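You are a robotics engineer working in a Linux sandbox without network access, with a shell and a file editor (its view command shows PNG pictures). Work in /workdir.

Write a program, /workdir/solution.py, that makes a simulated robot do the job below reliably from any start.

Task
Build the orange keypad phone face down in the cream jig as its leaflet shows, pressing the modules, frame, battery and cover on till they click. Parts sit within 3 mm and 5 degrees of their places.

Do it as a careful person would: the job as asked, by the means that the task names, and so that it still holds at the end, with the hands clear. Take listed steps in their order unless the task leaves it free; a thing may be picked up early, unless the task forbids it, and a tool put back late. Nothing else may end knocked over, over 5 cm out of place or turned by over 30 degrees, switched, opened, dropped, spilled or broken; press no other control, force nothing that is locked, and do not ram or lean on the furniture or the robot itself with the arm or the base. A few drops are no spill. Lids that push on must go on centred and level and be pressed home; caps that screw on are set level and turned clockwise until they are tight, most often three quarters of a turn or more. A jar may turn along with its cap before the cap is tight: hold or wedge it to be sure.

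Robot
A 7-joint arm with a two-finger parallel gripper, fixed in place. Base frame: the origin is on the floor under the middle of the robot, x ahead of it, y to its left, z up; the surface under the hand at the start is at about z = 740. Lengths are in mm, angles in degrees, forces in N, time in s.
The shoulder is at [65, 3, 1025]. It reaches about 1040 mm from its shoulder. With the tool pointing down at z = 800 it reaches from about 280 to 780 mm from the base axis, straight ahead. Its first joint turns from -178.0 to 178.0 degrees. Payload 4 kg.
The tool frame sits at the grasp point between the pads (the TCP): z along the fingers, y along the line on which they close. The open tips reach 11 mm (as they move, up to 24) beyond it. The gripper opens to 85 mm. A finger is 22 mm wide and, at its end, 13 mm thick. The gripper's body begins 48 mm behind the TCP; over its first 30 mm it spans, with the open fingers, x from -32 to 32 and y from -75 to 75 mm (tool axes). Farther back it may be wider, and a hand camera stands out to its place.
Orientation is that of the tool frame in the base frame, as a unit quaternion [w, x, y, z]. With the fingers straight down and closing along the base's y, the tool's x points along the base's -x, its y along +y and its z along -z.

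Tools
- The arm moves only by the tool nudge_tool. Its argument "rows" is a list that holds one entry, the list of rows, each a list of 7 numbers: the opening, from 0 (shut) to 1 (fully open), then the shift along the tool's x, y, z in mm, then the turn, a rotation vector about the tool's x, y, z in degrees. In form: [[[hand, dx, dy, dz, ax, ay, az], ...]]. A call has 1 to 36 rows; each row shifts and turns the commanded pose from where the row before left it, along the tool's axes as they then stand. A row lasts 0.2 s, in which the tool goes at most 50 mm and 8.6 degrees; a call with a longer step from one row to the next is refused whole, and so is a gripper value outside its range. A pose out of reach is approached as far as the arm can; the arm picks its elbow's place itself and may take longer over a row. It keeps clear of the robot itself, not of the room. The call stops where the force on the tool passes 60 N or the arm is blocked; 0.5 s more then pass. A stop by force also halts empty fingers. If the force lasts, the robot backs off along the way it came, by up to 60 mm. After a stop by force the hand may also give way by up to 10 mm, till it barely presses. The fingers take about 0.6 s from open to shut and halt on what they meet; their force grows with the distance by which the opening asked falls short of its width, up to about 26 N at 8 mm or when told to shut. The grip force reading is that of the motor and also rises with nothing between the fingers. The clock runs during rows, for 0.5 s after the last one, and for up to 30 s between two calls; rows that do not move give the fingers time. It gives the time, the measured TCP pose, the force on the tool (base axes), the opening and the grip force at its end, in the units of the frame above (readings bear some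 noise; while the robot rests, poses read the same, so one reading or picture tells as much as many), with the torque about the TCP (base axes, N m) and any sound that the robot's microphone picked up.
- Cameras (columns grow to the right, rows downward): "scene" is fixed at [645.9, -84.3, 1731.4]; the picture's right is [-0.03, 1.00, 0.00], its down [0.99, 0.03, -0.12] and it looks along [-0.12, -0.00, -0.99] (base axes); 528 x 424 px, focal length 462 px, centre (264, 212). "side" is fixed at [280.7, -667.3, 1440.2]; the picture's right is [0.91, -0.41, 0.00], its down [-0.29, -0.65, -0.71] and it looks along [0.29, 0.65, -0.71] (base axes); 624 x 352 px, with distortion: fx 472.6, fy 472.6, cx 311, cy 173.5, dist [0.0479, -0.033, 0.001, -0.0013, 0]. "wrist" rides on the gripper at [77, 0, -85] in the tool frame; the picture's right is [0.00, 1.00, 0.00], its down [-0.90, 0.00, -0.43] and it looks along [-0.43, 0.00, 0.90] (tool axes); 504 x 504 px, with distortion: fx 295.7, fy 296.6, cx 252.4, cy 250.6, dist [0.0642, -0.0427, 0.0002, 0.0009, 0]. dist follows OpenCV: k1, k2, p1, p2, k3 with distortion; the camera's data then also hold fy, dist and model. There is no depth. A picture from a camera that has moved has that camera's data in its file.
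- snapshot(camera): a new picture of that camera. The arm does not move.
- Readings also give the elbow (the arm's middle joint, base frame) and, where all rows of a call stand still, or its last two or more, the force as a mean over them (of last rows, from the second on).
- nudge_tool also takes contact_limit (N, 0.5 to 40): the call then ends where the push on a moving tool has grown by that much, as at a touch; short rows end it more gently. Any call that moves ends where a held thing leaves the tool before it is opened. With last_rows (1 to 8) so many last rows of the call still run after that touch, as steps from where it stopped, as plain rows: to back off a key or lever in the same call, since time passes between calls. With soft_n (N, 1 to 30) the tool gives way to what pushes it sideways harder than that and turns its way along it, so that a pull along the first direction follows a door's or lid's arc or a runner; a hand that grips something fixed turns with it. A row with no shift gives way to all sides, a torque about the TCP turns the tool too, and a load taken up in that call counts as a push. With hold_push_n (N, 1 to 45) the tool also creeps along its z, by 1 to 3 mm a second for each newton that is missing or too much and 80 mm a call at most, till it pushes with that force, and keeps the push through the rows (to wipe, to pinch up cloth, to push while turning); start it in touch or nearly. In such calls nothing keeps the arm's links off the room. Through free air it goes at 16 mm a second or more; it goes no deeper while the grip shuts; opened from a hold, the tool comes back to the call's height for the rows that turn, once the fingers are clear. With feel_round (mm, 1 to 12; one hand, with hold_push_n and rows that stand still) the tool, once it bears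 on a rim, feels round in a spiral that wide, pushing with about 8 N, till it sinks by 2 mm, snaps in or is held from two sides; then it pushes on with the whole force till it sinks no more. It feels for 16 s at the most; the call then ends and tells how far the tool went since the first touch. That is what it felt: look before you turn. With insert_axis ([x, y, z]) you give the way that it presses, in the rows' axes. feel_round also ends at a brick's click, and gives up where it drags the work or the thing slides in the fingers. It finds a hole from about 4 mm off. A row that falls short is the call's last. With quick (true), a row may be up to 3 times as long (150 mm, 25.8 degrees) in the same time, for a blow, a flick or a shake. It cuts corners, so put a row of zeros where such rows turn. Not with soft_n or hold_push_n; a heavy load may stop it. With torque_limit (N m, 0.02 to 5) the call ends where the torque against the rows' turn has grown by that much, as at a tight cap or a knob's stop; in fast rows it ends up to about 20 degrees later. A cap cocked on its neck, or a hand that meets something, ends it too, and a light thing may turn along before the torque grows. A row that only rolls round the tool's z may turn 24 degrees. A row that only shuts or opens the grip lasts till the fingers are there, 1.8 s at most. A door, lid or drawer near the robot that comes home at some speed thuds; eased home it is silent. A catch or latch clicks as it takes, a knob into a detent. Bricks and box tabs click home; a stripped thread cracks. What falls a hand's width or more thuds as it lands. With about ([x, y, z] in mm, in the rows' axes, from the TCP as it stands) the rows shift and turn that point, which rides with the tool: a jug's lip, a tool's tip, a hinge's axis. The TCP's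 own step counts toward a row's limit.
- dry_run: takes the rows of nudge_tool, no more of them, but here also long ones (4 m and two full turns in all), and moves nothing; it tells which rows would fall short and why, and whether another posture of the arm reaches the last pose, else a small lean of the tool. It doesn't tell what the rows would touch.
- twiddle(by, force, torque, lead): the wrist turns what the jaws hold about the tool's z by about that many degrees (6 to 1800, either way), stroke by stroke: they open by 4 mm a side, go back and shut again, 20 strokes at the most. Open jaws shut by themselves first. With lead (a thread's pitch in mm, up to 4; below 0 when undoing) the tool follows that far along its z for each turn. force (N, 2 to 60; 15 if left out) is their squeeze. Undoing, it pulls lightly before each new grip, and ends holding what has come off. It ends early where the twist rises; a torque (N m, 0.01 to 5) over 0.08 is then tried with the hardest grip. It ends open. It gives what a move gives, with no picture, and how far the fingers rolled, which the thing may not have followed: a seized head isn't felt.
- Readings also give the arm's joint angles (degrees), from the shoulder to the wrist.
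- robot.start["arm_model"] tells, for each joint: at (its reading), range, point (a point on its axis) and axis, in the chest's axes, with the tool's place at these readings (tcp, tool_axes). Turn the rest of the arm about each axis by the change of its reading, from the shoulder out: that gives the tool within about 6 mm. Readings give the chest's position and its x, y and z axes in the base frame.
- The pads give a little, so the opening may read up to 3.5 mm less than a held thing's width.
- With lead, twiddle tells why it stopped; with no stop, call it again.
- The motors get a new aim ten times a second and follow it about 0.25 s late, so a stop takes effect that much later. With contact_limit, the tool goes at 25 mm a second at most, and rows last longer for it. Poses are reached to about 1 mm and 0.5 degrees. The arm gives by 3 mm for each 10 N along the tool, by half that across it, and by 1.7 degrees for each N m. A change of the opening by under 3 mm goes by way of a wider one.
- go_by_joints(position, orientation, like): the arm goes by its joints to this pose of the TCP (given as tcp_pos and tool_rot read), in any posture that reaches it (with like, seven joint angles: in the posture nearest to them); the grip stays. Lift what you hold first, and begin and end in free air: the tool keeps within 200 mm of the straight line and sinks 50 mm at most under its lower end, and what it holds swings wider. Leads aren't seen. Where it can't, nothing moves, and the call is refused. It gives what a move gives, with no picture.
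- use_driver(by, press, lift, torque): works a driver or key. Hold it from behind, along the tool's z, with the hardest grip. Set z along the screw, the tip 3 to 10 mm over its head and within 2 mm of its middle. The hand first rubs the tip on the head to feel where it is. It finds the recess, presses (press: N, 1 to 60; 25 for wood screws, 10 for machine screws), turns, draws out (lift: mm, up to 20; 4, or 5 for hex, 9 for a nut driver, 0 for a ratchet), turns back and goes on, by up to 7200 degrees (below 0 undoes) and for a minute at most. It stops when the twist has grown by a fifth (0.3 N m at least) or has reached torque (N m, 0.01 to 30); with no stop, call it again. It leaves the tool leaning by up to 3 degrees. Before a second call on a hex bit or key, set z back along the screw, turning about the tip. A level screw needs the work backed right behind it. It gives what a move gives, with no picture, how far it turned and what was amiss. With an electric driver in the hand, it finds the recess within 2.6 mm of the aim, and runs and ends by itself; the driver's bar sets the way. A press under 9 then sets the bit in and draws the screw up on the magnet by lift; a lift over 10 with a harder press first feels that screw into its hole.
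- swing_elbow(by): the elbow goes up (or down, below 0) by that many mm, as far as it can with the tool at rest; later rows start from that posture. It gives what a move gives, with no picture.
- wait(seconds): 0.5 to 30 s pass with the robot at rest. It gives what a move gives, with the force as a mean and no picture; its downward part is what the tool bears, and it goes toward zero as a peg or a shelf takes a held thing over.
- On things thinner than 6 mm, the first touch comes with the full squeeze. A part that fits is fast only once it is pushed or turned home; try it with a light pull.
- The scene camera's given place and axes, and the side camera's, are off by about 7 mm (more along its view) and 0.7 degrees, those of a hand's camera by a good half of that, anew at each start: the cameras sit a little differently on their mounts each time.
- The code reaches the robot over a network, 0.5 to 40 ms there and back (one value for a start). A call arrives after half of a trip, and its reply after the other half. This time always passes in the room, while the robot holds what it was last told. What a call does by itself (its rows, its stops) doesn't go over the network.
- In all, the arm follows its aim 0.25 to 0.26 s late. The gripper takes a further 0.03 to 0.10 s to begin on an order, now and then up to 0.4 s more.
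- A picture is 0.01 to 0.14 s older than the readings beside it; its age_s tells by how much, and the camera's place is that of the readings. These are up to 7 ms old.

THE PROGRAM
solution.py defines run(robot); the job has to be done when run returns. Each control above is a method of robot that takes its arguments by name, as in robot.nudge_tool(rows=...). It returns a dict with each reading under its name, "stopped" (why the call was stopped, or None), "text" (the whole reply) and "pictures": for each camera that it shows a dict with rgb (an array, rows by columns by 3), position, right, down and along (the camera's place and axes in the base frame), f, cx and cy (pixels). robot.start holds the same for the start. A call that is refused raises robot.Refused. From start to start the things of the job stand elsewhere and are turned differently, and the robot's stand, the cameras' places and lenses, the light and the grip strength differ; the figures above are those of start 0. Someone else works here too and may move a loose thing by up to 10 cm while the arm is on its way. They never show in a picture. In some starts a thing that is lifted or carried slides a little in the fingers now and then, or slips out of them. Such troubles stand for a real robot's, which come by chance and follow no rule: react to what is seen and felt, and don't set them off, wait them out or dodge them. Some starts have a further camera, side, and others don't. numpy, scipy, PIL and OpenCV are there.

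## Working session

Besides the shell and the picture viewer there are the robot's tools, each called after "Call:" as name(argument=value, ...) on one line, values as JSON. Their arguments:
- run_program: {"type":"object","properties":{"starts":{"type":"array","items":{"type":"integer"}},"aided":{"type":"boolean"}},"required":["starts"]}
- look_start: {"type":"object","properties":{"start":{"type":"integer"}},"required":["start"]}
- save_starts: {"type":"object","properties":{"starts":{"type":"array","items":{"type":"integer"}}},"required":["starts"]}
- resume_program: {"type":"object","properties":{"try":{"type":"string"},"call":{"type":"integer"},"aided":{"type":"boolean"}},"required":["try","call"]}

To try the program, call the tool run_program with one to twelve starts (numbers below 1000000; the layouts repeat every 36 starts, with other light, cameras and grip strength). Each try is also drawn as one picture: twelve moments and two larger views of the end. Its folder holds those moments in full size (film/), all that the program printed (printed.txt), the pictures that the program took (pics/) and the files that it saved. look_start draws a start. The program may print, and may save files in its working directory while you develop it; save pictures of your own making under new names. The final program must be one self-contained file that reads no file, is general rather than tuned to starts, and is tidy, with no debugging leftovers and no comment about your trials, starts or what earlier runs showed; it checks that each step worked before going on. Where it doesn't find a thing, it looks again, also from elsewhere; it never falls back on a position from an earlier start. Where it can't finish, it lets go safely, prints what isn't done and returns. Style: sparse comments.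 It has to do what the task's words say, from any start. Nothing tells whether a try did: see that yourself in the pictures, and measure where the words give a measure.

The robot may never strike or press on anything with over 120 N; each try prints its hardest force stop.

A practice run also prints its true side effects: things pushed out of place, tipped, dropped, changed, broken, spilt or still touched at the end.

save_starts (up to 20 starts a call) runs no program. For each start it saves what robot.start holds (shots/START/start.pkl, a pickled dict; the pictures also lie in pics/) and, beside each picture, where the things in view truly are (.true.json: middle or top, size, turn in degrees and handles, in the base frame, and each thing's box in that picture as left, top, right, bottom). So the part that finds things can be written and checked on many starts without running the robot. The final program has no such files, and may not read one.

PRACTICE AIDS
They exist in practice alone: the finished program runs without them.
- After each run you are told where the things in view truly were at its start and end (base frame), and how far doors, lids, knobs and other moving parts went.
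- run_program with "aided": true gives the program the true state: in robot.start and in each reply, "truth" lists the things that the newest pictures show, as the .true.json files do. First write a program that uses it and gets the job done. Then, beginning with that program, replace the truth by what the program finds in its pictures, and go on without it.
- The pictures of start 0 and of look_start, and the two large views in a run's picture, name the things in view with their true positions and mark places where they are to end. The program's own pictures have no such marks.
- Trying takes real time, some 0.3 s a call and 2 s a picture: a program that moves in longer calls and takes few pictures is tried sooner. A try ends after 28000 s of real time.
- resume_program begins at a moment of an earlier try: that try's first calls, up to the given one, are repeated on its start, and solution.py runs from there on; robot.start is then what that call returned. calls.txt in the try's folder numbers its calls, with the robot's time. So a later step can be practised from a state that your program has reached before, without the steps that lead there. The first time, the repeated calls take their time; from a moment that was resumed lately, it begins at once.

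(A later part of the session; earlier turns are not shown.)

```bash
cd /workdir && cat src/a_head.py && cat src/d_arm.py
```

```text
"""Assembles the keypad phone in its jig, guided by the wrist camera and by touch.

Lengths are in mm and angles in degrees. A pose is a 4 x 4 matrix. A part's own frame has its
origin under its middle, y towards the phone's top end and z up.
"""
import functools
import itertools
import math
import operator

import cv2
import numpy as np
from scipy import fft
from scipy.spatial.transform import Rotation

first = operator.itemgetter(0)


# ---------------------------------------------------------------- geometry

def pose(x=0.0, y=0.0, z=0.0, rx=0.0, ry=0.0, rz=0.0):
    T = np.eye(4)
    T[:3, :3] = Rotation.from_rotvec([rx, ry, rz], degrees=True).as_matrix()
    T[:3, 3] = x, y, z
    return T


def inv(T):
    return np.linalg.inv(T)


def apply(T, points):
    return np.asarray(points) @ T[:3, :3].T + T[:3, 3]


def turn_of(T):
    return Rotation.from_matrix(T[:3, :3]).as_rotvec(degrees=True)


def yaw_of(T):
    return math.degrees(math.atan2(T[1, 0] - T[0, 1], T[0, 0] + T[1, 1]))


def tilt_of(T):
    return math.degrees(math.acos(np.clip(T[2, 2], -1, 1)))


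def wrap(angle, period=360):
    return (angle + period / 2) % period - period / 2


def shifted(T, dx=0.0, dy=0.0, dz=0.0):
    return pose(dx, dy, dz) @ T


def raised(T, z):
    return shifted(T, dz=max(0.0, z - T[2, 3]))


def gap(A, B):
    return float(np.linalg.norm(A[:2, 3] - B[:2, 3]))


# ---------------------------------------------------------------- the arm

DOWNWARD = pose(rx=180)
STILL = (0, 0, 0, 0, 0, 0)
JIGGLE = [(0, 0, -0.3, 0, 0, 0), (0, 0, 0.3, 0, 0, 0)]
SHOULDER, ARM_LENGTH, WRIST_LENGTH = np.array([60, 0, 1025]), 720, 310


class Mishap(Exception):
    """A step went wrong and may be tried again."""


class Unfinished(Exception):
    """The job cannot go on."""


def heading_of(tool):
    return yaw_of(tool @ DOWNWARD)


def azimuth(point):
    return math.degrees(math.atan2(point[1] - SHOULDER[1], point[0] - SHOULDER[0]))


def overreach(tool):
    return max(0.0, np.linalg.norm(apply(tool, (0, 0, -WRIST_LENGTH)) - SHOULDER) - ARM_LENGTH)


def strain(tool):
    return overreach(tool) + max(0.0, abs(heading_of(tool) - azimuth(tool[:3, 3])) - 125) / 4


def vantage(point, height, heading, ahead, aside=0.0):
    """A tool pose that has the camera over a point, leaning towards the robot where reach demands it."""
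    tool = pose(*point, rz=heading) @ pose(ahead, aside, height) @ DOWNWARD @ pose(*-CAMERA[:3, 3])
    pivot = pose(*point, rz=azimuth(point))
    for _ in range(25):
        if overreach(tool):
            tool = pivot @ pose(ry=-1) @ inv(pivot) @ tool
    return tool


def between(A, B, share):
    """A tool pose on the way from A to B. The wrist turns the way round that its range allows."""
    ends = np.array([[*T[:3, 3], *turn_of(T @ DOWNWARD @ pose(rz=-heading_of(T))), heading_of(T)] for T in (A, B)])
    *leaning, heading = ends[0] + share * (ends[1] - ends[0])
    return pose(*leaning) @ pose(rz=heading) @ DOWNWARD


def hand_for(opening):
    return float(np.interp(opening, [0, 12.5, 24.9, 38.2, 51.2, 64.7, 85.4], [0, 0.15, 0.3, 0.45, 0.6, 0.75, 1]))


class Arm:
    """Keeps track of the commanded pose (aim), which the rows add to, beside the measured one."""

    def __init__(self, robot):
        self.robot, self.hand, self.snaps, self.pops = robot, 1.0, 0, 0
        self.read(robot.start)
        self.aim = self.pose.copy()

    def read(self, reply):
        w, x, y, z = reply["tool_rot"]
        self.pose = pose(*reply["tcp_pos"])
        self.pose[:3, :3] = Rotation.from_quat([x, y, z, w]).as_matrix()
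        self.reply, self.opening, self.stopped = reply, reply["width"], reply.get("stopped")
        self.force = np.array(reply.get("mean force", reply["wrist_force"]))
        self.listen(reply)
        note_reply(self, reply)  #D

    def listen(self, reply):
        """A catch snaps as it takes, and pops if it comes undone."""
        heard = reply.get("text", "").partition("heard:")[2].split("\n")[0]
        self.snaps += heard.count("snap") + heard.count("click")
        self.pops += heard.count("pop")

    def face_forward(self):
        """Takes up a plain posture, with the camera on the far side of the hand."""
        self.read(self.robot.go_by_joints(position=[450, 40, 990], orientation=[0, 1, 0, 0], like=[5, 15, 0, 85, 0, 80, -5]))
        self.aim = self.pose.copy()

    def miss(self, target):
        return float(np.linalg.norm(self.pose[:3, 3] - target[:3, 3]))

    def nudge(self, steps, **options):
        for first in range(0, len(steps), 36):
            rows = [[self.hand, *map(float, step)] for step in steps[first:first + 36]]
            self.read(self.robot.nudge_tool(rows=[rows], **options))
            for row in rows:
                self.aim = self.aim @ pose(*row[1:])
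            astray = self.miss(self.aim) > 8
            if self.stopped or astray or "hold_push_n" in options:
                self.aim = self.pose.copy()
            if self.stopped or astray:
                return

    def steps(self, start, target, pace=35):
        """Rows along a straight line that start and end gently."""
        turn = 2 * np.linalg.norm(turn_of(inv(start) @ between(start, target, 0.5)))
        length = max(np.linalg.norm(target[:3, 3] - start[:3, 3]), 4.6 * turn, 1e-6)
        steps, done, stride, here = [], 0.0, 2.0, start
        while done < length - 1e-9:
            stride = min(pace, 2.5 * stride, 0.5 * (length - done) + 0.4, length - done)
            done += stride
            there = between(start, target, done / length)
            step, here = inv(here) @ there, there
            steps.append((*step[:3, 3], *turn_of(step)))
        return steps

    def move(self, *targets, pace=35, **options):
        starts = (self.aim, *targets)
        self.nudge([s for a, b in zip(starts, targets) for s in self.steps(a, b, pace)], **options)
        if self.stopped:
            raise Mishap(f"the arm stopped: {self.stopped}")

    def withdraw(self, distance):
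        """Backs away along the fingers, slowly at first."""
        self.move(self.aim @ pose(z=-4), soft_n=30, pace=2)
        self.move(self.aim @ pose(z=4 - distance), pace=8)

    def settle(self, target, tolerance, tries=40):
        """Small moves land a little differently each time: repeat them till one lands close enough."""
        def near(k):
            return np.linalg.norm(apply(inv(target), self.pose[:3, 3]) / tolerance) < 1 + (1.2 * k / tries) ** 3

        for k in range(tries):
            if near(k):
                self.nudge([STILL], soft_n=30)
                if near(k):
                    return
            self.aim[:3, 3] += (self.pose[:3, 3] - self.aim[:3, 3]) / min(k + 2, 6)
            if k < 2:
                self.aim[:3, :3] = between(self.aim, self.pose, 0.7)[:3, :3]
            self.nudge(self.steps(self.aim, target) + JIGGLE)
            if self.stopped:
                raise Mishap(f"the arm stopped: {self.stopped}")
            if np.linalg.norm(self.force) > 3:
                self.ease()
                return

    def sound(self, depth, rise):
        """Sinks slowly, by depth or till it touches something, and then rises a little."""
        self.nudge(self.steps(self.aim, shifted(self.aim, dz=-depth), pace=0.5), contact_limit=1.5)
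        note("  sound", self.stopped is not None, self.force, self.pose[2, 3])  #D
        touched = bool(self.stopped)
        self.move(shifted(self.aim, dz=rise), soft_n=30)
        return touched

    def set_opening(self, *openings, bearing=False):
        """Goes through the openings one by one, so that the pads meet and leave a part slowly."""
        self.hand = hand_for(openings[-1])
        rows = [[hand_for(opening), *STILL] for opening in openings for _ in range(2 + 2 * bearing)]
        self.read(self.robot.nudge_tool(rows=[rows], **{"hold_push_n": 1.5} if bearing else {"soft_n": 30}))
        if bearing:
            self.aim = self.pose.copy()

    def push(self, force, calls=3, **options):
        """Creeps along the fingers till they push with that force."""
        for _ in range(calls):
            self.nudge([STILL] * 6, hold_push_n=force, **options)
            if -self.force @ self.pose[:3, 2] > 0.7 * force:
                return True
        return False

    def ease(self):
        self.nudge([STILL] * 10, hold_push_n=1)
        self.move(self.aim @ pose(z=-0.5), soft_n=30)

    @property
    def tips(self):
        """Height of the fingertips."""
        return self.pose[2, 3] + self.pose[2, 2] * tip_reach(self.opening)
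```

```bash
cd /workdir && cat src/e_parts.py src/f_job.py
```

```text
# ---------------------------------------------------------------- how each part is handled

TRAY_HEIGHT, JIG_HEIGHT, NEST_HEIGHT = 5, 8, 12
FLOORS = (0, TRAY_HEIGHT, NEST_HEIGHT)
# Points on a finger, over the way that it closes: across it, outward from the part, and up from its tip.
FINGERTIP = np.array([(x, y, 0) for x in (-11, -5.5, 0, 5.5, 11) for y in (0, 5, 10)])
FINGER = np.vstack([FINGERTIP, [(x, y, z) for x in (-7, 0, 7) for y, z in ((11.7, 0), (15, 6), (22, 15), (32, 30))]])
PAD = np.array([(x, -2.5, z) for x in range(-9, 10, 3) for z in np.arange(0, 6, 0.2)])


def on_fingers(points, tool, width):
    """Places points given like FINGER on both fingers of a tool that closes on a width."""
    return np.array([apply(tool, (points + (0, width / 2, -tip_reach(width))) * (1, side, -1)) for side in (-1, 1)])


class Grip:
    """The pads close across a width, with their tips at x, y, z of the part. A final grip serves to fit it."""

    def __init__(self, turn, x, y, z, width, lean, roll=0.0, final=False):
        self.tool = pose(x, y, z, rz=90 + turn) @ pose(rx=roll) @ pose(ry=-lean) @ pose(z=tip_reach(width)) @ DOWNWARD
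        self.width, self.final, self.depth = width, final, math.inf
        self.label = (turn, *(round(float(v), 1) for v in (x, y, z, width, lean, roll)))  #D

    def bite(self, shape, top):
        """How far the fingers reach down over sides that end at top."""
        pads = on_fingers(PAD, self.tool, self.width)
        touching = (shape.distance(pads[..., :2]) < 0) & (pads[..., 2] < top)
        return float((touching * PAD[:, 2]).max(axis=1).min())

    @property
    def light(self):
        """A hard squeeze would spring off so thin an edge."""
        return self.depth < 2 and not self.final

    @property
    def openings(self):
        return [max(0.0, self.width + extra) for extra in ((3.3, 0.1, -3.1) if self.light else (2, -1.5, -5, -9))]

    def likeness(self, other):
        same_line = abs(self.tool[:3, 1] @ other.tool[:3, 1]) > 0.9 and gap(self.tool, other.tool) < 10
        return same_line * (1 + np.allclose(self.tool[:3, :3], other.tool[:3, :3], atol=0.1))


class Part:
    """
    seat: its place in the phone. tips: the fingertips' height on it; the pads begin 2 mm above them.
    hover: the height over its seat at which it is still free. rim: the height over its seat at which the fingertips
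    meet the phone. spot: a flat place to press on. spare: the part whose vacated nest serves for a change of grip.
    """

    def __init__(self, seat, tips, hover, rim, turn=0, offset=(0, 0), snaps=False, spot=None, spare=None):
        self.seat, self.tips, self.hover, self.rim = pose(*seat), tips, hover, rim
        self.turn, self.offset, self.snaps, self.spot, self.spare = turn, offset, snaps, spot, spare


PARTS = {
    "housing": Part((0, 0, 0), 0.6, 5.5, 0.0),
    "keypad": Part((0, -31.8, 0), 2.3, 4.5, 4.3, spot=(0, 0, 6.1)),
    "display": Part((0, 22.1, 2), 0.6, 4.0, 2.4, spot=(0, 0, 4.1)),
    "earpiece": Part((0, 54, 2), 0.8, 5.0, 4.3, turn=90, spot=(0, 0, 4.2), spare="keypad"),
    "board": Part((0, 0, 6.8), -1.2, 5.0, -2.3, spot=(0, -7, 1.8)),
    "speaker": Part((0, 26.6, 7.9), 2.2, 3.5, 1.6, snaps=True, spot=(0, 0, 6.8), spare="keypad"),
    "buzzer": Part((0, -53.1, 7.8), 0.7, 3.5, 1.6, snaps=True, spot=(0, 0, 5.5), spare="keypad"),
    "camera": Part((-10.5, 50.1, 7.8), 1.9, 3.5, 1.6, offset=(0, 2), snaps=True, spot=(0, 0, 8.1), spare="keypad"),
    "lamp": Part((10.5, 50.1, 7.8), 2.8, 3.5, 1.6, turn=-55, offset=(3.3, 2.3), snaps=True, spot=(0, 0, 8.3), spare="keypad"),
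    "frame": Part((0, 0, 5), 6.0, 7.0, 0.0, snaps=True, spot=(0, 25, 12.2), spare="housing"),
    "battery": Part((0, -18.2, 10.5), 5.4, 8.0, 6.7, snaps=True, spot=(0, 0, 9.1)),
    "cover": Part((0, 0, 17.9), 0.8, 4.5, 0.0, snaps=True, spot=(0, 0, 3.8), spare="housing"),
}
# The two trays, with the places of some of their nests.
TRAYS = {
    Shape(5, 180, Face("grey", 0, 0, 5, 170, 272, wall=5)):
        {"keypad": pose(-40, -95, rz=3), "display": pose(40, -95, rz=-4), "battery": pose(40, -10, rz=4)},
    Shape(5, 180, Face("grey", 0, 0, 5, 180, 312, wall=5)):
        {"housing": pose(-45, -80), "board": pose(45, -80, rz=-2), "cover": pose(45, 80), "frame": pose(-45, 80)},
}
# What else the fingers can close on, where a part's two edges are out of reach: turn, x, y, width, foot and top.
HANDLES = {
    "housing": [(90, 0, -59.9, 8.2, -1.2, 1.9), (0, -23.4, -32, 9.3, -1.2, 1.9), (0, 23.4, -32, 9.3, -1.2, 1.9)],
    "board": [(0, -5.5, 26.6, 39.5, 1.2, 2.6), (0, 5.5, 26.6, 39.5, 1.2, 2.6), (0, 0, 26.6, 28.4, 1.2, 2.6)],
    "frame": [(90, 0, -55.2, 17.5, 6, 12.2), (0, -24.2, -10, 7.5, 6, 12.2), (0, 24.2, -10, 7.5, 6, 12.2)],
}
JIG_WALLS = [Face("cream", 0, y, JIG_HEIGHT + 3.5, 64, 10.5) for y in (-63.3, 63.3)]
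PEDESTALS = {name: Face("grey", 0, 0, 0, 0.72 * SHAPES[name].w, 0.72 * SHAPES[name].h) for name in PARTS}


def grip_places(name, shape):
    """Where the pads may close on a part, as (cost, turn, x, y, width, foot, top, final)."""
    part, upright = PARTS[name], shape is SHAPES[name]
    if shape.long:
        for y, turn in itertools.product((0, -20, 20, -38, 38, -54, 54), (0, 180)):
            final = upright and not turn and (not y or name in ("frame", "cover") and abs(y) < 40)
            yield abs(y) / 20 + turn / 180, turn, 0, y, shape.w, part.tips, shape.top, final
    else:
        if upright:
            yield 0, part.turn, *part.offset, shape.h if part.turn == 90 else shape.w, part.tips, shape.top, True
        skews = (0, -15, 15) if shape.small and shape.period else (0,)
        for turn in range(-180, 180, 90 if shape.period else 30):
            width, length = (shape.h, shape.w) if turn % 180 and shape.period else (shape.w, shape.h if shape.period else 6)
            for share, skew in itertools.product((0, -0.3, 0.3, -0.55, 0.55, -0.8, 0.8), skews):
                x, y, _ = apply(pose(rz=turn + skew), (0, share * (length / 2 + 8), 0))
                yield 1 + 3 * abs(share) + abs(skew) / 5, turn + skew, x, y, width, min(part.tips, 0.6), shape.top, False
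    for (turn, *place), half_turn in itertools.product(HANDLES.get(name, ()) if upright else (), (0, -180)):
        yield 3 + 2 * (place[2] < 8 or name == "board" and not place[0]), turn + half_turn, *place, False


def grips_for(name, shape, T):
    """The ways to take a part that lies at T, as (cost, grip, top of what it closes on), the plainest first."""
    ways = []
    for cost, turn, x, y, width, foot, top, final in grip_places(name, shape):
        slope = np.degrees(np.arctan2(inv(T @ pose(rz=90 + turn))[:2, 2], T[2, 2])).round()
        leans = {0, -4, 4, -8, 8, -12, 12, -slope[0], *((-25, 25) if shape.small else ())}
        rolls = {0, *np.clip(-slope[1] / [1, 2], -15, 15)}
        within = shape.long and width < shape.w
        if within and top - foot < 2:
            leans, rolls, within = {0}, {3 * np.sign(x * math.cos(math.radians(turn)))}, False
        for lean, roll in itertools.product(leans, rolls):
            tips = foot + math.radians(11 * abs(lean) + (width / 2 + 10) * abs(roll) if within else -width / 2 * abs(roll))
            direct = final and not lean and not roll
            ways.append((cost + 4 * (not direct) + min(abs(lean), 15) / 3 + abs(roll) / 6, top, turn, x, y, tips, width, lean, roll, direct))
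    for cost, top, *way in sorted(ways, key=first):
        yield cost, Grip(*way), top


# ---------------------------------------------------------------- finding things

LANDMARKS = ("keypad", "display", "battery")
SURVEY = [(520, 40, 5), (520, 310, 5), (680, 310, 12), (680, 40, 12), (680, -230, 12), (520, -230, 5)]
SURVEY_SHIFTS = [(0, 0), (-50, -70), (-30, 70)]
CARRY_HEIGHT, SAFE_HEIGHT, KIT_MARGIN = 36, 100, 23


class Bench:
    """Knows where the things are, and moves the hand about to look at them."""

    def __init__(self, robot):
        self.robot, self.arm, self.mount = robot, Arm(robot), Mount()
        self.table, self.tray = 740.0, np.eye(4)
        self.where, self.nests, self.trays = {}, {}, {}
        self.showing, self.handled, self.fitted = dict(SHAPES), set(), []
        self.first_views, self.misses, self.jams = [], [], []
        self.held = self.grip = self.hold = self.phone = None

    def upset(self, name):
        return self.showing[name] is not SHAPES[name]

    def floor_at(self, name, points, margin=1.5):
        """The height of what lies under or over points, apart from the named thing. Things count as larger by margin."""
        solids = [(shape.faces[0], T) for shape, T in self.trays.items()]
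        solids += [(PEDESTALS[other], T) for other, T in self.nests.items()]
        solids += [(self.showing[other].faces[0], T) for other, T in self.where.items() if other != name]
        solids += [(wall, self.where["jig"]) for wall in JIG_WALLS if "jig" in self.where and name != "jig"]
        floor = np.full(points.shape[:-1], self.table)
        for face, T in solids:
            own = apply(inv(T), points)
            distance = face.distance(own[..., :2])
            top = face.z - 2.5 * (distance < -3.5) * (face is SHAPES["housing"].faces[0])
            floor = np.maximum(floor, (distance < margin) * (points[..., 2] + (top - own[..., 2]) / max(T[2, 2], 0.5)))
        return floor

    def buried(self, name, shape, T):
        """Whether a small part would lie inside something else, whose own features must have passed for it."""
        inside = apply(T, (0, 0, min(3, shape.height / 2)))
        return shape.small and self.floor_at(name, inside, -0.5) > inside[2] + 0.5

    def familiar(self, name, shape, T):
        """From 0 to 1: how dark a place was before a dark module could have got there."""
        if shape.faces[0].colour != "dark" or name not in self.handled or gap(T, self.nests[name]) < 10:
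            return 0.0
        return max(colour_match(view, shape, T) for view in self.first_views)

    def outside(self, points):
        """How far each point lies outside the ground that the kit takes up."""
        kit = [p for shape, T in self.trays.items() for p in apply(T, shape.corners)]
        kit = kit or apply(self.tray, [(x, y, 0) for x in (-105, 105) for y in (-105, 105)])
        hull = cv2.convexHull(np.float32(kit)[:, :2].copy())
        return np.array([max(0.0, -cv2.pointPolygonTest(hull, (x, y), True)) for x, y, _ in points])

    def clear_height(self, tool):
        """The TCP's height at which the fingers and their load clear what stands on the table."""
        reach = tip_reach(85 * self.arm.hand)
        points = np.array([(x, y * (43 * self.arm.hand + 13), reach) for x in (-11, 11) for y in (-1, 1)])
        if self.held:
            points = np.vstack([points, apply(self.hold, self.showing[self.held].corners)])
        points = apply(tool, points)
        height = CARRY_HEIGHT if self.outside(points).max() < KIT_MARGIN else SAFE_HEIGHT
        level = max([self.table + height] + [apply(T, self.showing[name].corners)[:, 2].max() + 8
                                             for name, T in self.where.items() if name != self.held])
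        return tool[2, 3] + level - points[:, 2].min()

    def travel(self, target):
        ends = self.arm.aim, target
        level = max(self.clear_height(between(*ends, share)) for share in np.linspace(0, 1, 9))
        self.arm.move(*[raised(tool, level) for tool in ends], target, pace=25 if self.held else 35)
        if 2.5 < self.arm.miss(target) < 20:
            self.arm.aim = self.arm.pose.copy()
            self.arm.move(target)

    def snapshot(self):
        self.arm.read(self.robot.wait(seconds=0.5))
        reply = self.robot.snapshot(camera="wrist")
        self.arm.listen(reply)
        note_picture(self, reply)  #D
        return View(reply["pictures"]["wrist"], self.arm.pose[:3, 3], self.arm.opening, self.mount)

    def view_from(self, tool):
        self.arm.hand = 1.0
        self.travel(raised(tool, self.clear_height(tool)))
        return self.snapshot()

    def look(self, shape, T, aside=0.0, height=None, ahead=0.22):
        point = apply(T, (0, 0, shape.top))
        point[2] = max(point[2], self.table + 14)
        height = height or max(125, 1.15 * shape.h + 5)
        return self.view_from(vantage(point, height, azimuth(point) / 2, ahead * height, aside))

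    def survey(self, dx, dy):
        return [self.view_from(pose(x + dx, y + dy, self.table + 330, ry=-pitch) @ DOWNWARD @ pose(*-CAMERA[:3, 3]))
                for x, y, pitch in SURVEY]

    def stance(self, name, loose):
        """The height at which to seek a thing's foot, and the freedom to give its pose in a single view."""
        if name == "jig":
            return self.table, LEVEL
        if loose:
            return self.table + NEST_HEIGHT / 2, LEVEL if SHAPES[name].small else FREE
        return self.table + NEST_HEIGHT, LEVEL

    def candidates(self, name, views, loose=False, near=None, least=0.05):
        """Where the views may show a thing, the likeliest first. Matches on other things, or far off, count for less."""
        found, shapes = [], [SHAPES[name], *(UPSET[name] if loose and SHAPES[name].small else ())]
        for view, shape in itertools.product(views, shapes):
            for merit, T in sightings(view, shape, *self.stance(name, loose), yaw_of(self.tray), count=6 if loose and shape.small else 2):
                if merit < 0.13 or not -12 < T[2, 3] - self.table < 35 or tilt_of(T) > 40:
                    continue
                if any(SHAPES[other].distance(apply(inv(place), T[:3, 3])[:2]) < (0 if shape.small else 4)
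                       for other, place in {**self.nests, **self.where}.items() if other not in (name, "jig")):
                    merit *= 0.6
                merit *= 1 - 0.7 * self.familiar(name, shape, T)
                if near is not None:
                    merit /= 1 + (gap(T, near) / 200) ** 4
                if self.trays:
                    merit /= 1 + (self.outside([T[:3, 3]])[0] / 110) ** 4
                found.append((merit, T))
        found.sort(key=first, reverse=True)
        distinct = [item for i, item in enumerate(found) if all(gap(item[1], T) > 15 for _, T in found[:i])]
        note("  cand", name, [(round(m, 2), S(T)) for m, T in distinct[:2]])  #D
        return [T for merit, T in distinct[:4] if merit > least]

    def guesses(self, name):
        """Places to look for a thing: where it last was, then what ever wider searches turn up."""
        shape, last = SHAPES[name], self.where.get(name)
        if last is not None:
            yield last
            views = [self.look(shape, last, aside, 230, ahead) for aside, ahead in ((-60, 0.25), (60, 0.25), (0, 0.6))]
            yield from self.candidates(name, views, True, last)
        for shift in reversed(SURVEY_SHIFTS):
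            yield from self.candidates(name, self.survey(*shift), True)

    def measure(self, name, guess):
        """From two close views: the shape that a thing shows, and its pose. None if it isn't there."""
        upright, views, found, results = SHAPES[name], [], [], []
        shapes, slack = [upright, *UPSET.get(name, ())], self.stance(name, True)[1]
        for aside in (0, -55 if guess[1, 3] > 0 else 55):
            views.append(self.look(upright, guess, aside))
            found += [(merit / (1 + (gap(T, guess) / (upright.h + 10)) ** 2), shape, views[-1], T) for shape in shapes
                      for merit, T in sightings(views[-1], shape, guess[2, 3], slack, yaw_of(self.tray), guess[:3, 3])
                      if merit > 0.13]
            if not found:
                return None
            guess = max(found, key=first)[-1]
        floors = [self.table + height for height in ((0,) if name == "jig" else FLOORS)]
        for shape in shapes:
            sighted = [(view, T) for _, seen, view, T in found
                       if gap(T, guess) < upright.h / 2 + 6 and (seen is shape or not upright.small)]
            if not sighted:
                continue
            T, agree = stereo_fit(views, shape, sighted, LEVEL if name == "jig" else FREE, floors)
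            colour = max(colour_match(view, shape, T) for view in views)
            marks = marks_shown(views, shape, T) if upright.small and shape is upright else 0
            note("  measured", name, shapes.index(shape), S(T), round(agree, 2), round(colour, 2), round(marks, 2), self.buried(name, shape, T))  #D
            sure = agree > {SHAPES["frame"]: 0.66, UNDERSIDE: 0.6}.get(shape, 0.5) and colour > 0.3
            if sure and T[2, 3] < self.table + 40 and tilt_of(T) < 45 and not self.buried(name, shape, T):
                results.append((agree * colour * (1 + marks), shape, T))
        return max(results, key=first)[1:] if results else None

    def doubt(self, name, shape, T):
        """Upset modules look plain, and shadows pass for them: those that the fingers missed, or a third view denies, are in doubt."""
        if shape is SHAPES[name] or not shape.small:
            return 0.0
        doubt = sum(gap(T, place) < 12 for place in self.misses) / 2
        if shape.faces[0].colour == "dark" and doubt < 1:
            view = self.look(shape, T, 55 if T[1, 3] > 0 else -55, ahead=-0.1)
            seen, agree = fit([view], shape, T, LEVEL, (3, 2, 1.5))
            note("  third", round(gap(seen, T), 1), round(agree, 2), round(colour_match(view, shape, seen), 2))  #D
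            doubt += gap(seen, T) > 2.5 or agree * colour_match(view, shape, seen) < 0.28
        return doubt

    def locate(self, name):
        found = []
        for guess in self.guesses(name):
            result = all(gap(guess, T) > 8 for *_, T in found) and self.measure(name, guess)
            if result:
                found.append((self.doubt(name, *result), *result))
                if found[-1][0] < 1:
                    break
        if not found:
            raise Unfinished(f"the {name} is nowhere to be seen")
        _, self.showing[name], T = min(found, key=first)
        self.where[name] = T
        if name in self.nests and gap(T, self.nests[name]) < 5 and self.on_nest(T) and name not in self.handled:
            self.nests[name] = T
        note("  located", name, self.upset(name), S(T))  #D
        return T

    def follow_trays(self, name):
        """The trays slide easily: finds those near a part anew, and with them what they carry."""
        for shape, old in list(self.trays.items()):
            def beyond(T):
                return shape.distance(apply(inv(old), T[:3, 3])[:2])

            if beyond(self.where[name]) > SHAPES[name].h / 2 + 20:
                continue
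            view = self.look(shape, old, height=300, ahead=0.35)
            seeds = [old] + [T for _, T in sightings(view, shape, self.table, LEVEL, yaw_of(old), old[:3, 3], 1)]
            new, agree = max((fit([view], shape, T) for T in seeds), key=lambda item: item[1] - 0.003 * gap(item[0], old))
            note("  tray moved", S(inv(old) @ new), round(agree, 2))  #D
            if agree > 0.5:
                riders = [other for other, T in self.where.items() if other != name and self.on_nest(T) and beyond(T) < 0]
                self.where.update({other: new @ inv(old) @ self.where[other] for other in riders})
                self.nests.update({other: new @ inv(old) @ T for other, T in self.nests.items() if beyond(T) < 0})
                self.trays[shape] = new

    def on_nest(self, T):
        return abs(T[2, 3] - self.table - NEST_HEIGHT) < 0.5 and tilt_of(T) < 1

    def correct_height(self, dz):
        """The camera, and so all that it has seen, is higher by dz than was thought."""
        self.mount.place = pose(z=-dz) @ self.mount.place
        for poses in (self.where, self.nests, self.trays):
            poses.update({name: shifted(T, dz=dz) for name, T in poses.items()})

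    def calibrate(self):
        """Works out where the camera sits by viewing the same parts with the hand turned different ways."""
        point, heading = self.tray[:3, 3], yaw_of(self.tray) + 90
        views = [self.view_from(vantage(point, height, heading + turn, ahead))
                 for height, turn, ahead in ((160, -80, 35), (160, 80, 35), (140, 0, 10), (230, 0, 140))]
        poses, edges = self.where, []
        for name, guess in poses.items():
            for view in views:
                for merit, T in sightings(view, SHAPES[name], guess[2, 3], FREE, centre=guess[:3, 3], count=1):
                    if merit > 0.3:
                        edges.append((name, Edges(view, SHAPES[name], T, 2)))
        if len({e.view for _, e in edges}) < len(views):
            return None
        for softness in (50, 15, 4, 2):
            poses = adjust(self.mount, poses, edges, softness)
        for reach in (3, 2, 1.5):
            edges = [(name, Edges(e.view, SHAPES[name], poses[name], reach)) for name, e in edges]
            poses = adjust(self.mount, poses, edges, 0.6 * reach)
        agree = np.concatenate([(np.abs(e.misfit(poses[name])) < 0.8) & (e.weight > 0) for name, e in edges]).mean()
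        self.where.update(poses)
        self.correct_height(self.table + NEST_HEIGHT - np.median([poses[name][2, 3] for name in dict(edges)]))
        note("calibrated", (inv(CAMERA) @ self.mount.place)[:3, 3], turn_of(inv(CAMERA) @ self.mount.place), round(agree, 2), len(edges), [S(self.where[n]) for n in poses])  #D
        return views if agree > 0.6 else None

    def take_stock(self):
        for shift in SURVEY_SHIFTS:
            self.mount.place, self.where, views = CAMERA, {}, self.survey(*shift)
            self.where = {name: T for name in LANDMARKS for T in self.candidates(name, views)[:1]}
            if len(self.where) > 1:
                mean = np.mean(list(self.where.values()), axis=0)
                self.tray = pose(*mean[:3, 3], rz=yaw_of(mean))
                closer = self.calibrate()
                if closer:
                    break
        else:
            raise Unfinished("the tray of modules is nowhere to be seen")
        self.first_views = views = views + closer[-1:]
        for name in sorted(set(PARTS) - {"frame", *self.where}, key=lambda name: (-SHAPES[name].h, name)):
            found = self.candidates(name, views, near=self.tray @ pose(y=80) if SHAPES[name].small else None, least=0.21)
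            self.where[name] = found[0] if found else self.locate(name)
        self.nests = {name: pose(*T[:2, 3], self.table + NEST_HEIGHT, rz=yaw_of(T)) for name, T in self.where.items()}
        for shape, places in TRAYS.items():
            seeds = [shifted(self.nests[name], dz=-NEST_HEIGHT) @ inv(place) for name, place in places.items() if name in self.nests]
            fits = [fit(views, shape, seed) for seed in seeds]
            T = self.trays[shape] = max(fits, key=lambda item: item[1] - 0.01 * min(gap(item[0], seed) for seed in seeds))[0]
            note("tray", [(S(T), round(a, 2)) for T, a in fits], [S(T) for T in seeds])  #D
            self.nests.update({name: shifted(T @ place, dz=NEST_HEIGHT) for name, place in places.items() if name not in self.nests})
        for name, near in (("jig", (self.nests["speaker"] + self.nests["board"]) / 2), ("frame", None)):
            found = self.candidates(name, views, True, near, least=0.3)
            self.where[name] = found[0] if found else self.locate(name)
        note("stock", {n: S(T) for n, T in self.where.items()})  #D

    def hidden_by(self, names):
        def covered(points, view):
            hidden = np.zeros(len(points), bool)
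            for name in names:
                own, eye = apply(inv(self.where[name]), points), apply(inv(self.where[name]), view.camera[:3, 3])
                for z in (0, SHAPES[name].top):
                    share = np.clip((z - own[:, 2:]) / (eye[2] - own[:, 2:]), 0, 1)
                    hidden |= SHAPES[name].distance((own + share * (eye - own))[:, :2]) < 0.8
            return hidden
        return covered
```

```bash
cd /workdir && cat src/g_build.py src/z_dev.py
```

```text
# ---------------------------------------------------------------- building the phone

class Builder(Bench):
    def trespass(self, tool, width):
        """A cost for a hand that is low over the ground beyond the trays, or very low anywhere."""
        hand = apply(tool, [(x, y * (49 + 0.35 * width), -44) for x in (-32, 32) for y in (-1, 1)] + [(95, 0, -70)])
        low = np.clip((self.table + SAFE_HEIGHT - 10 - hand[:, 2]) / 15, 0, 1)
        return max(0.0, ((self.outside(hand) - KIT_MARGIN) * low).max()) / 4 + 5 * max(0.0, self.table + 30 - hand[:, 2].min())

    def rest_for(self, name):
        """Where to put a part down for a change of grip. An upset module goes where there is room to tip it over."""
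        if self.upset(name) and SHAPES[name].small:
            return self.nests["housing"] @ pose(rz=90)
        nest = self.nests[PARTS[name].spare if PARTS[name].spare in self.fitted else name]
        return pose(*nest[:3, 3], rz=yaw_of(self.nests[name]))

    def choose_grip(self, name, rest, failed):
        """The best grip, with its cost, to take a part to its seat or else to rest. The fingers stay above what is beside it."""
        shape, T, best = self.showing[name], self.where[name], (np.inf, None)
        for cost, grip, top in grips_for(name, shape, T):
            if cost > best[0]:
                break
            fingers = on_fingers(FINGER, T @ grip.tool, grip.width)
            own, depths = apply(inv(T), fingers), self.floor_at(name, fingers) - fingers[..., 2]
            depths = np.where(shape.distance(own[..., :2]) < 1, np.minimum(depths, -own[..., 2]), depths)
            lift = max(0.0, depths.max() + 0.3)
            grip.tool = inv(T) @ shifted(T @ grip.tool, dz=lift)
            if grip.final and not (self.phone is not None and lift < 0.2 and (self.on_nest(T) or not shape.small)):
                grip.final, cost = False, cost + 4
            grip.depth = grip.bite(shape, top)
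            cost += lift / 2 + 2 * max(0.0, 3.2 - grip.depth) ** 2 + 20 * (grip.depth < 0.3) + 3 * sum(map(grip.likeness, failed))
            if cost < best[0]:
                goal = self.phone @ PARTS[name].seat if grip.final else rest
                cost += strain(T @ grip.tool) + strain(goal @ grip.tool) + self.trespass(T @ grip.tool, grip.width)
                best = min(best, (cost, grip), key=first)
        note("  grip", best[1].label, best[1].final, "cost", round(best[0], 1), "bite", round(best[1].depth, 1))  #D
        return best

    def awkwardness(self, name, T):
        """A cost for a part that is pushed to T: where it can't sink flat on the ground, or leaves the fingers no room."""
        shape, flat = self.showing[name], pose(*T[:2, 3], rz=yaw_of(T))
        under = self.floor_at(name, apply(flat, shape.grid))
        level = min(np.median(under), apply(T, shape.grid)[:, 2].min() + 1)
        beside = [on_fingers(FINGER, flat @ Grip(0, 0, y * shape.h, 0, shape.w, 0).tool, shape.w) for y in (-0.38, 0, 0.38)]
        bite = level + shape.top - 0.3 - (self.floor_at(name, np.array(beside)) - FINGER[:, 2]).max(axis=(1, 2)).min()
        remote = overreach(pose(*T[:3, 3]) @ DOWNWARD) + max(0.0, self.outside(apply(T, shape.corners)).max() - KIT_MARGIN)
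        return (under.max() - level) / 2 + 2 * np.clip(3.2 - bite, 0, 4) ** 2 + remote / 4

    def shoves(self, name):
        """The ways to push a part along one of its axes with shut fingers, as (cost, tool, shift)."""
        shape, T = self.showing[name], self.where[name]
        body = apply(T, shape.grid)
        sunk = max(0.0, (self.floor_at(name, body, -3) - body[:, 2]).max())
        for turn, aside in itertools.product((0, 90, 180, 270), (0, -4, 4, -8, 8, -13, 13)):
            length = shape.h if turn % 180 else shape.w
            edge = apply(T @ pose(rz=turn), [(-length / 2, aside + dy, shape.top) for dy in (-8, 0, 8)])
            way = pose(rz=yaw_of(T) + turn)[:3, 0]
            heading = azimuth(edge[1]) + wrap(yaw_of(T) + turn - azimuth(edge[1]), 180)
            tool = pose(*edge[1] - 16 * way, rz=heading) @ pose(z=tip_reach(0)) @ DOWNWARD
            tips, level = on_fingers(FINGERTIP, tool, 0), 0.0
            base = abs(aside) / 4 + 12 * sum(way @ other > 0.9 for other in self.jams)
            for distance in range(0, 140, 7):
                shift = distance * way
                under = self.floor_at(name, body + shift, -3)
                level = max(level, self.floor_at(name, tips + shift).max() + 0.8)
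                overlap, start = min(edge[:, 2].max(), under.max() + shape.top) - level, shifted(tool, dz=level - edge[1, 2])
                blocked = (under - body[:, 2]).max() > sunk + 1.5
                brink = way[0] < -0.3 and self.outside([T[:3, 3] + shift - (45, 0, 0)])[0]
                if overlap < 1 or blocked and distance > 14 or brink or overreach(start) or overreach(shifted(start, *shift)):
                    break
                if distance > 7:
                    cost = base + distance / 25 + 3 * max(0.0, 2.5 - overlap) + 10 * blocked + self.trespass(start, 0)
                    yield cost + self.awkwardness(name, shifted(T, *shift)), start, shift

    def shove(self, name):
        """Pushes a part that gives the fingers no hold to a better place. Tells whether there was a way to."""
        arm, T = self.arm, self.where[name]
        cost, tool, shift = min(self.shoves(name), key=first, default=(0, None, None))
        if tool is None:
            return False
        note("  shove", shift, S(tool @ DOWNWARD), round(cost, 1), round(self.awkwardness(name, T), 1))  #D
        way = shift / np.linalg.norm(shift)
        arm.hand = 0.0
        self.travel(shifted(tool, dz=20))
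        arm.move(shifted(tool, dz=4), pace=2.5, contact_limit=3)
        arm.sound(5, 0.8)
        start = arm.pose
        arm.nudge(arm.steps(arm.aim, shifted(arm.aim, *shift + 5 * way), pace=3), contact_limit=5)
        self.where[name] = shifted(T, *(arm.pose - start)[:2, 3])
        if gap(arm.pose, start) < 5 + np.linalg.norm(shift) / 2:
            self.jams.append(way)
        note("  shoved", round(gap(arm.pose, start), 1), arm.stopped)  #D
        arm.move(shifted(arm.aim, *-3 * way), soft_n=30, pace=2)
        arm.withdraw(20)
        return True

    def open_catches(self, name):
        """How many catches do not hold yet, among the parts up to this one."""
        return sum(PARTS[other].snaps for other in (*self.fitted, name)) - self.arm.snaps + self.arm.pops

    def latched(self, name):
        return PARTS[name].snaps and self.open_catches(name) <= 0

    def holding(self):
        return self.arm.opening > max(self.grip.width - (1.9 if self.grip.light else 3.5), 0.4 * self.grip.width)

    def grope(self, target, grip):
        """Feels for the ground beside a part and shuts the fingers. On a thin edge they keep bearing on the ground."""
        arm = self.arm

        def sound(clearance):
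            closing = (tip_reach(grip.width) - tip_reach(arm.opening)) * -target[2, 2]
            return arm.sound(max(0.0, arm.aim[2, 3] - target[2, 3]) + closing + 1, closing + clearance)

        arm.move(shifted(target, dz=5), pace=2.5, contact_limit=3)
        arm.settle(shifted(target, dz=5), (0.7, 0.7, 1.0))
        touched = sound(0.5)
        arm.set_opening(grip.openings[0])
        bearing = touched and sound(0.5 * (grip.depth > 2.5)) and grip.depth <= 2.5
        if bearing:
            arm.push(1.5, calls=1)
        arm.set_opening(*grip.openings[1:], bearing=bearing)

    def pick(self, name, grip):
        arm, shape, T = self.arm, self.showing[name], self.where[name]
        self.misses.append(T)
        arm.hand = hand_for(grip.width + 11)
        approach = T @ grip.tool @ pose(z=-shape.height - 6)
        self.travel(approach)
        if arm.miss(approach) > 3:
            raise Mishap(f"the {name} is out of reach this way")
        seen, agree = fit([self.snapshot()], shape, T, (50, 50, 0, 0, 0, 0 if shape.small else 50), (4, 3, 2, 1.5))
        note("  before", S(inv(T) @ seen), round(agree, 2))  #D
        if agree < 0.4 or gap(seen, T) > 2:
            raise Mishap(f"the {name} is no longer where it was")
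        T = self.where[name] = shifted(T, *(seen[:3, 3] - T[:3, 3]) / 2)
        target = T @ grip.tool
        self.handled.add(name)
        if grip.final or self.on_nest(T) and not self.upset(name):
            arm.move(target @ pose(z=-1), pace=2.5, contact_limit=3)
            arm.settle(target, (1.0, 0.7, 0.4))
            arm.set_opening(*grip.openings)
        else:
            self.grope(target, grip)
        off = inv(target) @ arm.pose
        self.held, self.grip = name, grip
        self.hold = inv(grip.tool @ pose(off[0, 3], 0, off[2, 3], ry=turn_of(off)[1]))
        note("  shut", arm.opening, arm.force, off[:3, 3])  #D
        if not self.holding() or arm.opening > grip.width + 2:
            self.release()
            raise Mishap(f"the grip on the {name} missed")
        self.lift(name)
        self.misses, self.jams = [], []

    def lift(self, name):
        arm, start = self.arm, self.arm.aim
        arm.move(shifted(start, dz=4), soft_n=30, pace=2)
        arm.move(shifted(start, dz=12), pace=8)
        if not self.holding():
            raise Mishap(f"the {name} slipped out")
        if not self.grip.final:
            arm.nudge([STILL] * 12)
            note("  weigh", arm.force)  #D
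            if arm.force[2] < (-0.4 if SHAPES[name].small else -1):
                arm.move(start, pace=2, soft_n=30)
                self.release()
                raise Mishap(f"the fingers caught more than the {name}")

    def release(self):
        """Opens the fingers a little, where they are, and draws them off."""
        arm, name, width = self.arm, self.held, max(self.arm.opening, self.grip.width)
        if self.holding():
            self.where[name] = arm.pose @ self.hold
        arm.set_opening(*(width + extra for extra in (-2.5, 1, 4.5)[self.grip.light:]))
        self.held = None
        arm.withdraw(self.showing[name].height + 6)

    def set_down(self, goal):
        over = goal @ inv(self.hold) @ pose(z=-4)
        lowest = on_fingers(FINGER, over, self.grip.width)[..., 2].min()
        over = shifted(over, dz=max(0.0, self.table + NEST_HEIGHT + 2.5 - lowest))
        self.travel(shifted(over, dz=6))
        self.arm.move(over, pace=2.5, contact_limit=3)
        self.arm.push(2.5, calls=5)
        note("  down", S(inv(goal) @ self.arm.pose @ self.hold), self.arm.opening)  #D
        self.arm.ease()
        self.release()

    def let_go(self):
        """Frees the hand after a mishap."""
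        for _ in range(3):
            try:
                if self.held and self.latched(self.held):
                    self.release()
                if self.held and not self.holding():
                    start, end = self.where[self.held], self.arm.pose @ self.hold
                    midway = end + (start - end) * min(0.7, 70 / (gap(start, end) + 1))
                    self.where[self.held] = pose(*midway[:2, 3], self.table + NEST_HEIGHT / 2, rz=yaw_of(start))
                    self.held = None
                self.arm.withdraw(12)
                if self.held:
                    self.set_down(self.rest_for(self.held))
                return
            except Mishap as why:
                print(why)
        if self.held:
            self.arm.push(2.5, calls=8)
            self.release()

    def check_hold(self, name):
        """Measures how the part sits between the pads."""
        shape, view = SHAPES[name], self.snapshot()
        expected = view.tool @ self.hold
        T, agree = fit([view], shape, expected, (50, 50, 0, 0, 0, 0 if shape.small else 50))
        slid = gap(T, expected) > (1.5 if shape.small else 2.5)
        note("  hold", S(inv(expected) @ T), round(agree, 2), self.arm.opening)  #D
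        if not shape.small:
            tipped, more = fit([view], shape, T, (50, 50, 20, 20, 0, 50))
            off = inv(T) @ tipped
            slid |= more > agree + 0.12 and (tilt_of(off) > 2.5 or abs(off[2, 3]) > 1.3)
            note("  hold free", S(off), round(more, 2))  #D
        if slid or agree < (0.35 if shape.small else 0.55) or not self.holding():
            raise Mishap(f"the {name} has slid in the fingers")
        if agree > 0.65:
            self.hold = inv(view.tool) @ T

    def insert(self, name):
        arm, part = self.arm, PARTS[name]
        seat = self.phone @ part.seat
        self.travel(shifted(seat @ inv(self.hold), dz=part.hover + 7))
        self.check_hold(name)
        for dx, dy in ((0, -0.3), (0, 0.4), (0, -1), (0.7, -0.3), (-0.7, -0.3), (0, 1.1), (0, -1.7)):
            over = seat @ pose(dx, dy, part.hover) @ inv(self.hold)
            arm.move(over, pace=4)
            arm.settle(over, (0.3, 0.3, 1.0))
            note("  hover", S(inv(seat) @ arm.pose @ self.hold))  #D
            arm.push(3)
            note("  push3", S(inv(seat) @ arm.pose @ self.hold), arm.force)  #D
            arm.push(6)
            note("  push6", S(inv(seat) @ arm.pose @ self.hold), arm.force, self.open_catches(name))  #D
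            home = self.latched(name) or min((inv(seat) @ arm.pose @ self.hold)[2, 3], arm.tips - seat[2, 3] - part.rim) < 0.5
            arm.ease()
            if not (self.holding() or self.latched(name)):
                raise Mishap(f"the {name} slipped out")
            if home:
                self.release()
                return
            arm.move(arm.aim @ pose(z=-3), soft_n=30, pace=2)
        raise Mishap(f"the {name} does not go in")

    def press(self, name, forces):
        """Presses on a part with shut fingers, no harder than it takes to snap. Tells how high it then stands."""
        arm, snaps = self.arm, self.arm.snaps
        spot = self.phone @ PARTS[name].seat @ pose(*PARTS[name].spot, rz=90)
        arm.hand = 0.0
        self.travel(spot @ pose(z=tip_reach(0) + 5) @ DOWNWARD)
        for force in forces:
            arm.push(force)
            height = arm.tips - spot[2, 3]
            note("  press", force, round(height, 2), arm.force, arm.snaps - snaps, name)  #D
            if arm.snaps > snaps:
                break
        arm.ease()
        arm.withdraw(10)
        return height

    def inspect(self, name):
        """Looks whether a part lies on its seat, and brings the phone's pose up to date."""
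        view = self.look(SHAPES["housing"], self.phone @ pose(z=PARTS[name].seat[2, 3]))
        seat = self.phone @ PARTS[name].seat
        T, agree = refit(view, SHAPES[name], seat)
        turned = abs(wrap(yaw_of(T) - yaw_of(seat)))
        note("  inspect", S(inv(seat) @ T), round(agree, 2), round(colour_match(view, SHAPES[name], T), 2))  #D
        if agree < 0.4 or gap(T, seat) > 2 or turned > (6 if SHAPES[name].small else 2.5):
            return False
        self.where[name] = T
        order = self.fitted + [name]
        base = [other for other in order if SHAPES[other].long][-1]
        expected = shifted(self.phone @ PARTS[base].seat, *(T - seat)[:2, 3] * (1 if base == name else 0.5))
        T, agree = refit(view, SHAPES[base], expected, self.hidden_by(order[order.index(base) + 1:]))
        note("  base", base, S(inv(self.phone @ PARTS[base].seat) @ T), round(agree, 2))  #D
        if agree > 0.5:
            self.phone = T @ inv(PARTS[base].seat)
        return True

    def secure(self, name):
        """Makes sure that a part which has been let go on its seat is home, and that no catch has come undone."""
        part, arm = PARTS[name], self.arm
        seen = self.inspect(name)
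        if not part.snaps:
            return seen and (not part.spot or self.press(name, (4,)) < 0.6 and self.inspect(name))
        for _ in range(8):
            if self.latched(name) or not seen:
                break
            snaps = arm.snaps
            if self.press(name, (4, 8, 14, 22, 30)) > -0.45 and arm.snaps == snaps:
                break
            for other in self.exposed(name):
                if arm.snaps == snaps:
                    self.press(other, (4, 8))
            if arm.snaps == snaps:
                print(f"the {name} is pressed right down, but a catch was not heard to take")
                arm.snaps += self.open_catches(name)
            seen = self.inspect(name)
        return self.latched(name)

    def exposed(self, name):
        """The earlier parts with catches that the fingers can still reach."""
        if name in ("frame", "cover"):
            return []
        return ["frame"] if name == "battery" else [other for other in reversed(self.fitted) if PARTS[other].snaps]

    def roll(self, grips, goals):
        """Tips the frame a quarter turn, by the grip and to the goal that suit the arm best."""
        def cost(pair):
            tools = [T @ pair[0].tool for T in (self.where["frame"], pair[1])]
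            return sum(strain(tool) + 10 * max(0.0, tilt_of(tool @ DOWNWARD) - 55) for tool in tools)

        grip, goal = min(itertools.product(grips, goals), key=cost)
        note("  roll", grip.label, round(cost((grip, goal)), 1))  #D
        self.pick("frame", grip)
        self.set_down(goal)

    def turn_over(self):
        """Stands the upturned frame on its long side in the empty jig, and takes it on from there with a new grip."""
        jig = self.locate("jig") @ pose(z=JIG_HEIGHT)
        on_edge = [jig @ pose(z=UNDERSIDE.w / 2, ry=turn) @ pose(z=-UNDERSIDE.top / 2) for turn in (-90, 90)]
        self.roll([Grip(turn, 0, -63, 11.7, 2, 48) for turn in (-90, 90)], on_edge)
        self.where["frame"], self.showing["frame"] = self.where["frame"] @ FLIP, SHAPES["frame"]
        self.roll([Grip(turn, 0, -55.2, 14.5, 17.5, 48) for turn in (-90, 90)], [place @ pose(rz=turn) for place in (self.nests["frame"], jig) for turn in (180, 0)])

    def tip_over(self, name):
        """Turns an upset module onto its next face. It is held by the pads' corners, with the hand leaning far over."""
        shape, rest, T = self.showing[name], self.rest_for(name), self.where[name]
        turned = wrap(yaw_of(T) - yaw_of(rest), shape.period) if shape.period else 0
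        self.where[name] = pose(*T[:3, 3], rz=yaw_of(rest) + turned)
        self.pick(name, Grip(0, 0, 8, 9.9, shape.w, 60))
        self.set_down(rest @ pose(0, -3, shape.height / 2, rx=-80) @ pose(z=-shape.height / 2))
        self.where[name] = rest

    def on_rest(self, name):
        shape, rest, T = self.showing[name], self.rest_for(name), self.where[name]
        return gap(T, rest) < 14 and (not shape.period or abs(wrap(yaw_of(T) - yaw_of(rest), shape.period)) < 25)

    def tidy_frame(self):
        """A frame that lies about goes on its own nest, right side up, before the work begins."""
        failed, nest = [], self.nests["frame"]
        jig = pose(*self.where["jig"][:2, 3], self.table + JIG_HEIGHT + 3.5, rz=yaw_of(nest))
        for _ in range(10):
            try:
                T = self.locate("frame")
                if gap(T, nest) > 12 or abs(wrap(yaw_of(T) - yaw_of(nest))) > 10:
                    ways = [(*self.choose_grip("frame", rest, failed), rest) for rest in (nest, jig)[:1 + (gap(T, jig) > 130)]]
                    _, grip, rest = min(ways, key=lambda way: way[0] + 8 * (way[2] is jig))
                    failed.append(grip)
                    self.pick("frame", grip)
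                    self.set_down(rest)
                    failed.pop()
                elif self.upset("frame"):
                    self.turn_over()
                else:
                    return
            except Mishap as why:
                print(why)
                self.let_go()
        raise Unfinished("the frame could not be moved out of the way")

    def find_seat(self):
        """Measures the jig by sight, and its height by touch."""
        arm, jig = self.arm, self.locate("jig")
        view = self.snapshot()

        def darkness(y):
            lines = [[(x, y + dy, JIG_HEIGHT) for x in range(-28, 29)] for dy in (0, 6.5 * np.sign(y))]
            label, margin = view.sample(view.project(apply(jig, lines))).mean(axis=(1, 2))
            return 1 - label / margin

        note("  label", round(darkness(-77.5), 2), round(darkness(77.5), 2))  #D
        if darkness(77.5) > darkness(-77.5):
            self.where["jig"] = jig = jig @ pose(rz=180)
        arm.hand = 0.0
        self.travel(jig @ pose(z=JIG_HEIGHT + tip_reach(0) + 8, rz=90) @ DOWNWARD)
        if not arm.push(3, calls=4):
            raise Unfinished("the jig was not felt where it was seen")
        dz = arm.tips + 0.1 - self.table - JIG_HEIGHT
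        note("  touch", round(dz, 2))  #D
        arm.withdraw(10)
        self.correct_height(dz)
        self.table += dz
        self.phone = self.where["jig"] @ pose(z=JIG_HEIGHT)

    def fit_part(self, name):
        failed = []
        for _ in range(20):
            try:
                if self.latched(name) and self.secure(name):
                    return
                T = self.locate(name)
                if self.upset(name) and SHAPES[name].small and self.on_rest(name):
                    self.tip_over(name)
                    continue
                if not self.upset(name) and gap(T, self.phone @ PARTS[name].seat) < 2 and self.secure(name):
                    return
                if failed or name not in self.handled and gap(T, self.nests[name]) > 5:
                    self.follow_trays(name)
                _, grip = self.choose_grip(name, self.rest_for(name), failed)
                failed.append(grip)
                if not SHAPES[name].small and (len(failed) % 3 == 0 or grip.depth < 0.5 and len(failed) % 3 == 1) and self.shove(name):
                    continue
                self.pick(name, grip)
                failed.clear()
                if not grip.final:
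                    self.set_down(self.rest_for(name))
                    continue
                self.insert(name)
                if self.secure(name):
                    return
                print(f"the {name} is not home yet")
            except Mishap as why:
                print(why)
                self.let_go()
        raise Unfinished(f"the {name} could not be fitted")

    def build(self):
        self.arm.face_forward()
        self.take_stock()
        self.tidy_frame()
        self.find_seat()
        for name in PARTS:
            note("==", name)  #D
            self.fit_part(name)
            self.fitted.append(name)

    def stand_clear(self):
        if self.held:
            self.let_go()
        self.arm.move(raised(self.arm.aim, self.table + 150))


def run(robot):
    builder = Builder(robot)
    try:
        builder.build()
    except (Mishap, Unfinished, robot.Refused) as why:
        print(f"Stopped: {why}. Not fitted: {', '.join(name for name in PARTS if name not in builder.fitted)}.")
    else:
        print("The phone is built.")
    try:
        builder.stand_clear()
    except (Mishap, robot.Refused) as why:
        print(f"The hand could not be raised: {why}")


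import pickle, builtins
np.set_printoptions(precision=2, suppress=True, linewidth=200)
_D = {"n": 0, "calls": 0, "clock": 0, "truth": None}
_KNOWN = {'clock','tcp_pos','tool_rot','wrist_force','mean force','torque','width','grasp_force','joint angles','elbow',"joints allow a turn about the tool's z of",'chest position','chest axes'}
def S(T): return '(%.2f %.2f %.2f | %.1f %.1f %.2f)' % (*T[:3, 3], *turn_of(pose(rz=-yaw_of(T)) @ T)[:2], yaw_of(T))
def note(*a):
    with open("log.txt", "a") as f: builtins.print("%4d p%03d" % (_D["calls"], _D["n"]), *a, file=f)
def print(*a):
    note("PRINT", *a); builtins.print(*a)
def note_reply(arm, reply):
    _D["calls"] += reply.get("clock", 0) > 0
    extra = [l for l in reply.get("text", "").split("\n") if l.split(":")[0] not in _KNOWN]
    if extra and _D["calls"]: note("    !", extra, reply.get("stopped"), arm.pose[:3, 3], arm.opening)
def note_picture(bench, reply):
    picture = reply['pictures']['wrist']
    _D["n"] += 1; _D["calls"] += 1
    pickle.dump({"pictures": {"wrist": picture}, "arm": {"tcp_pos": bench.arm.pose[:3, 3], "width": bench.arm.opening}, "place": bench.mount.place, "truth": reply.get("truth")}, open("%03d.pkl" % _D["n"], "wb"))
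```

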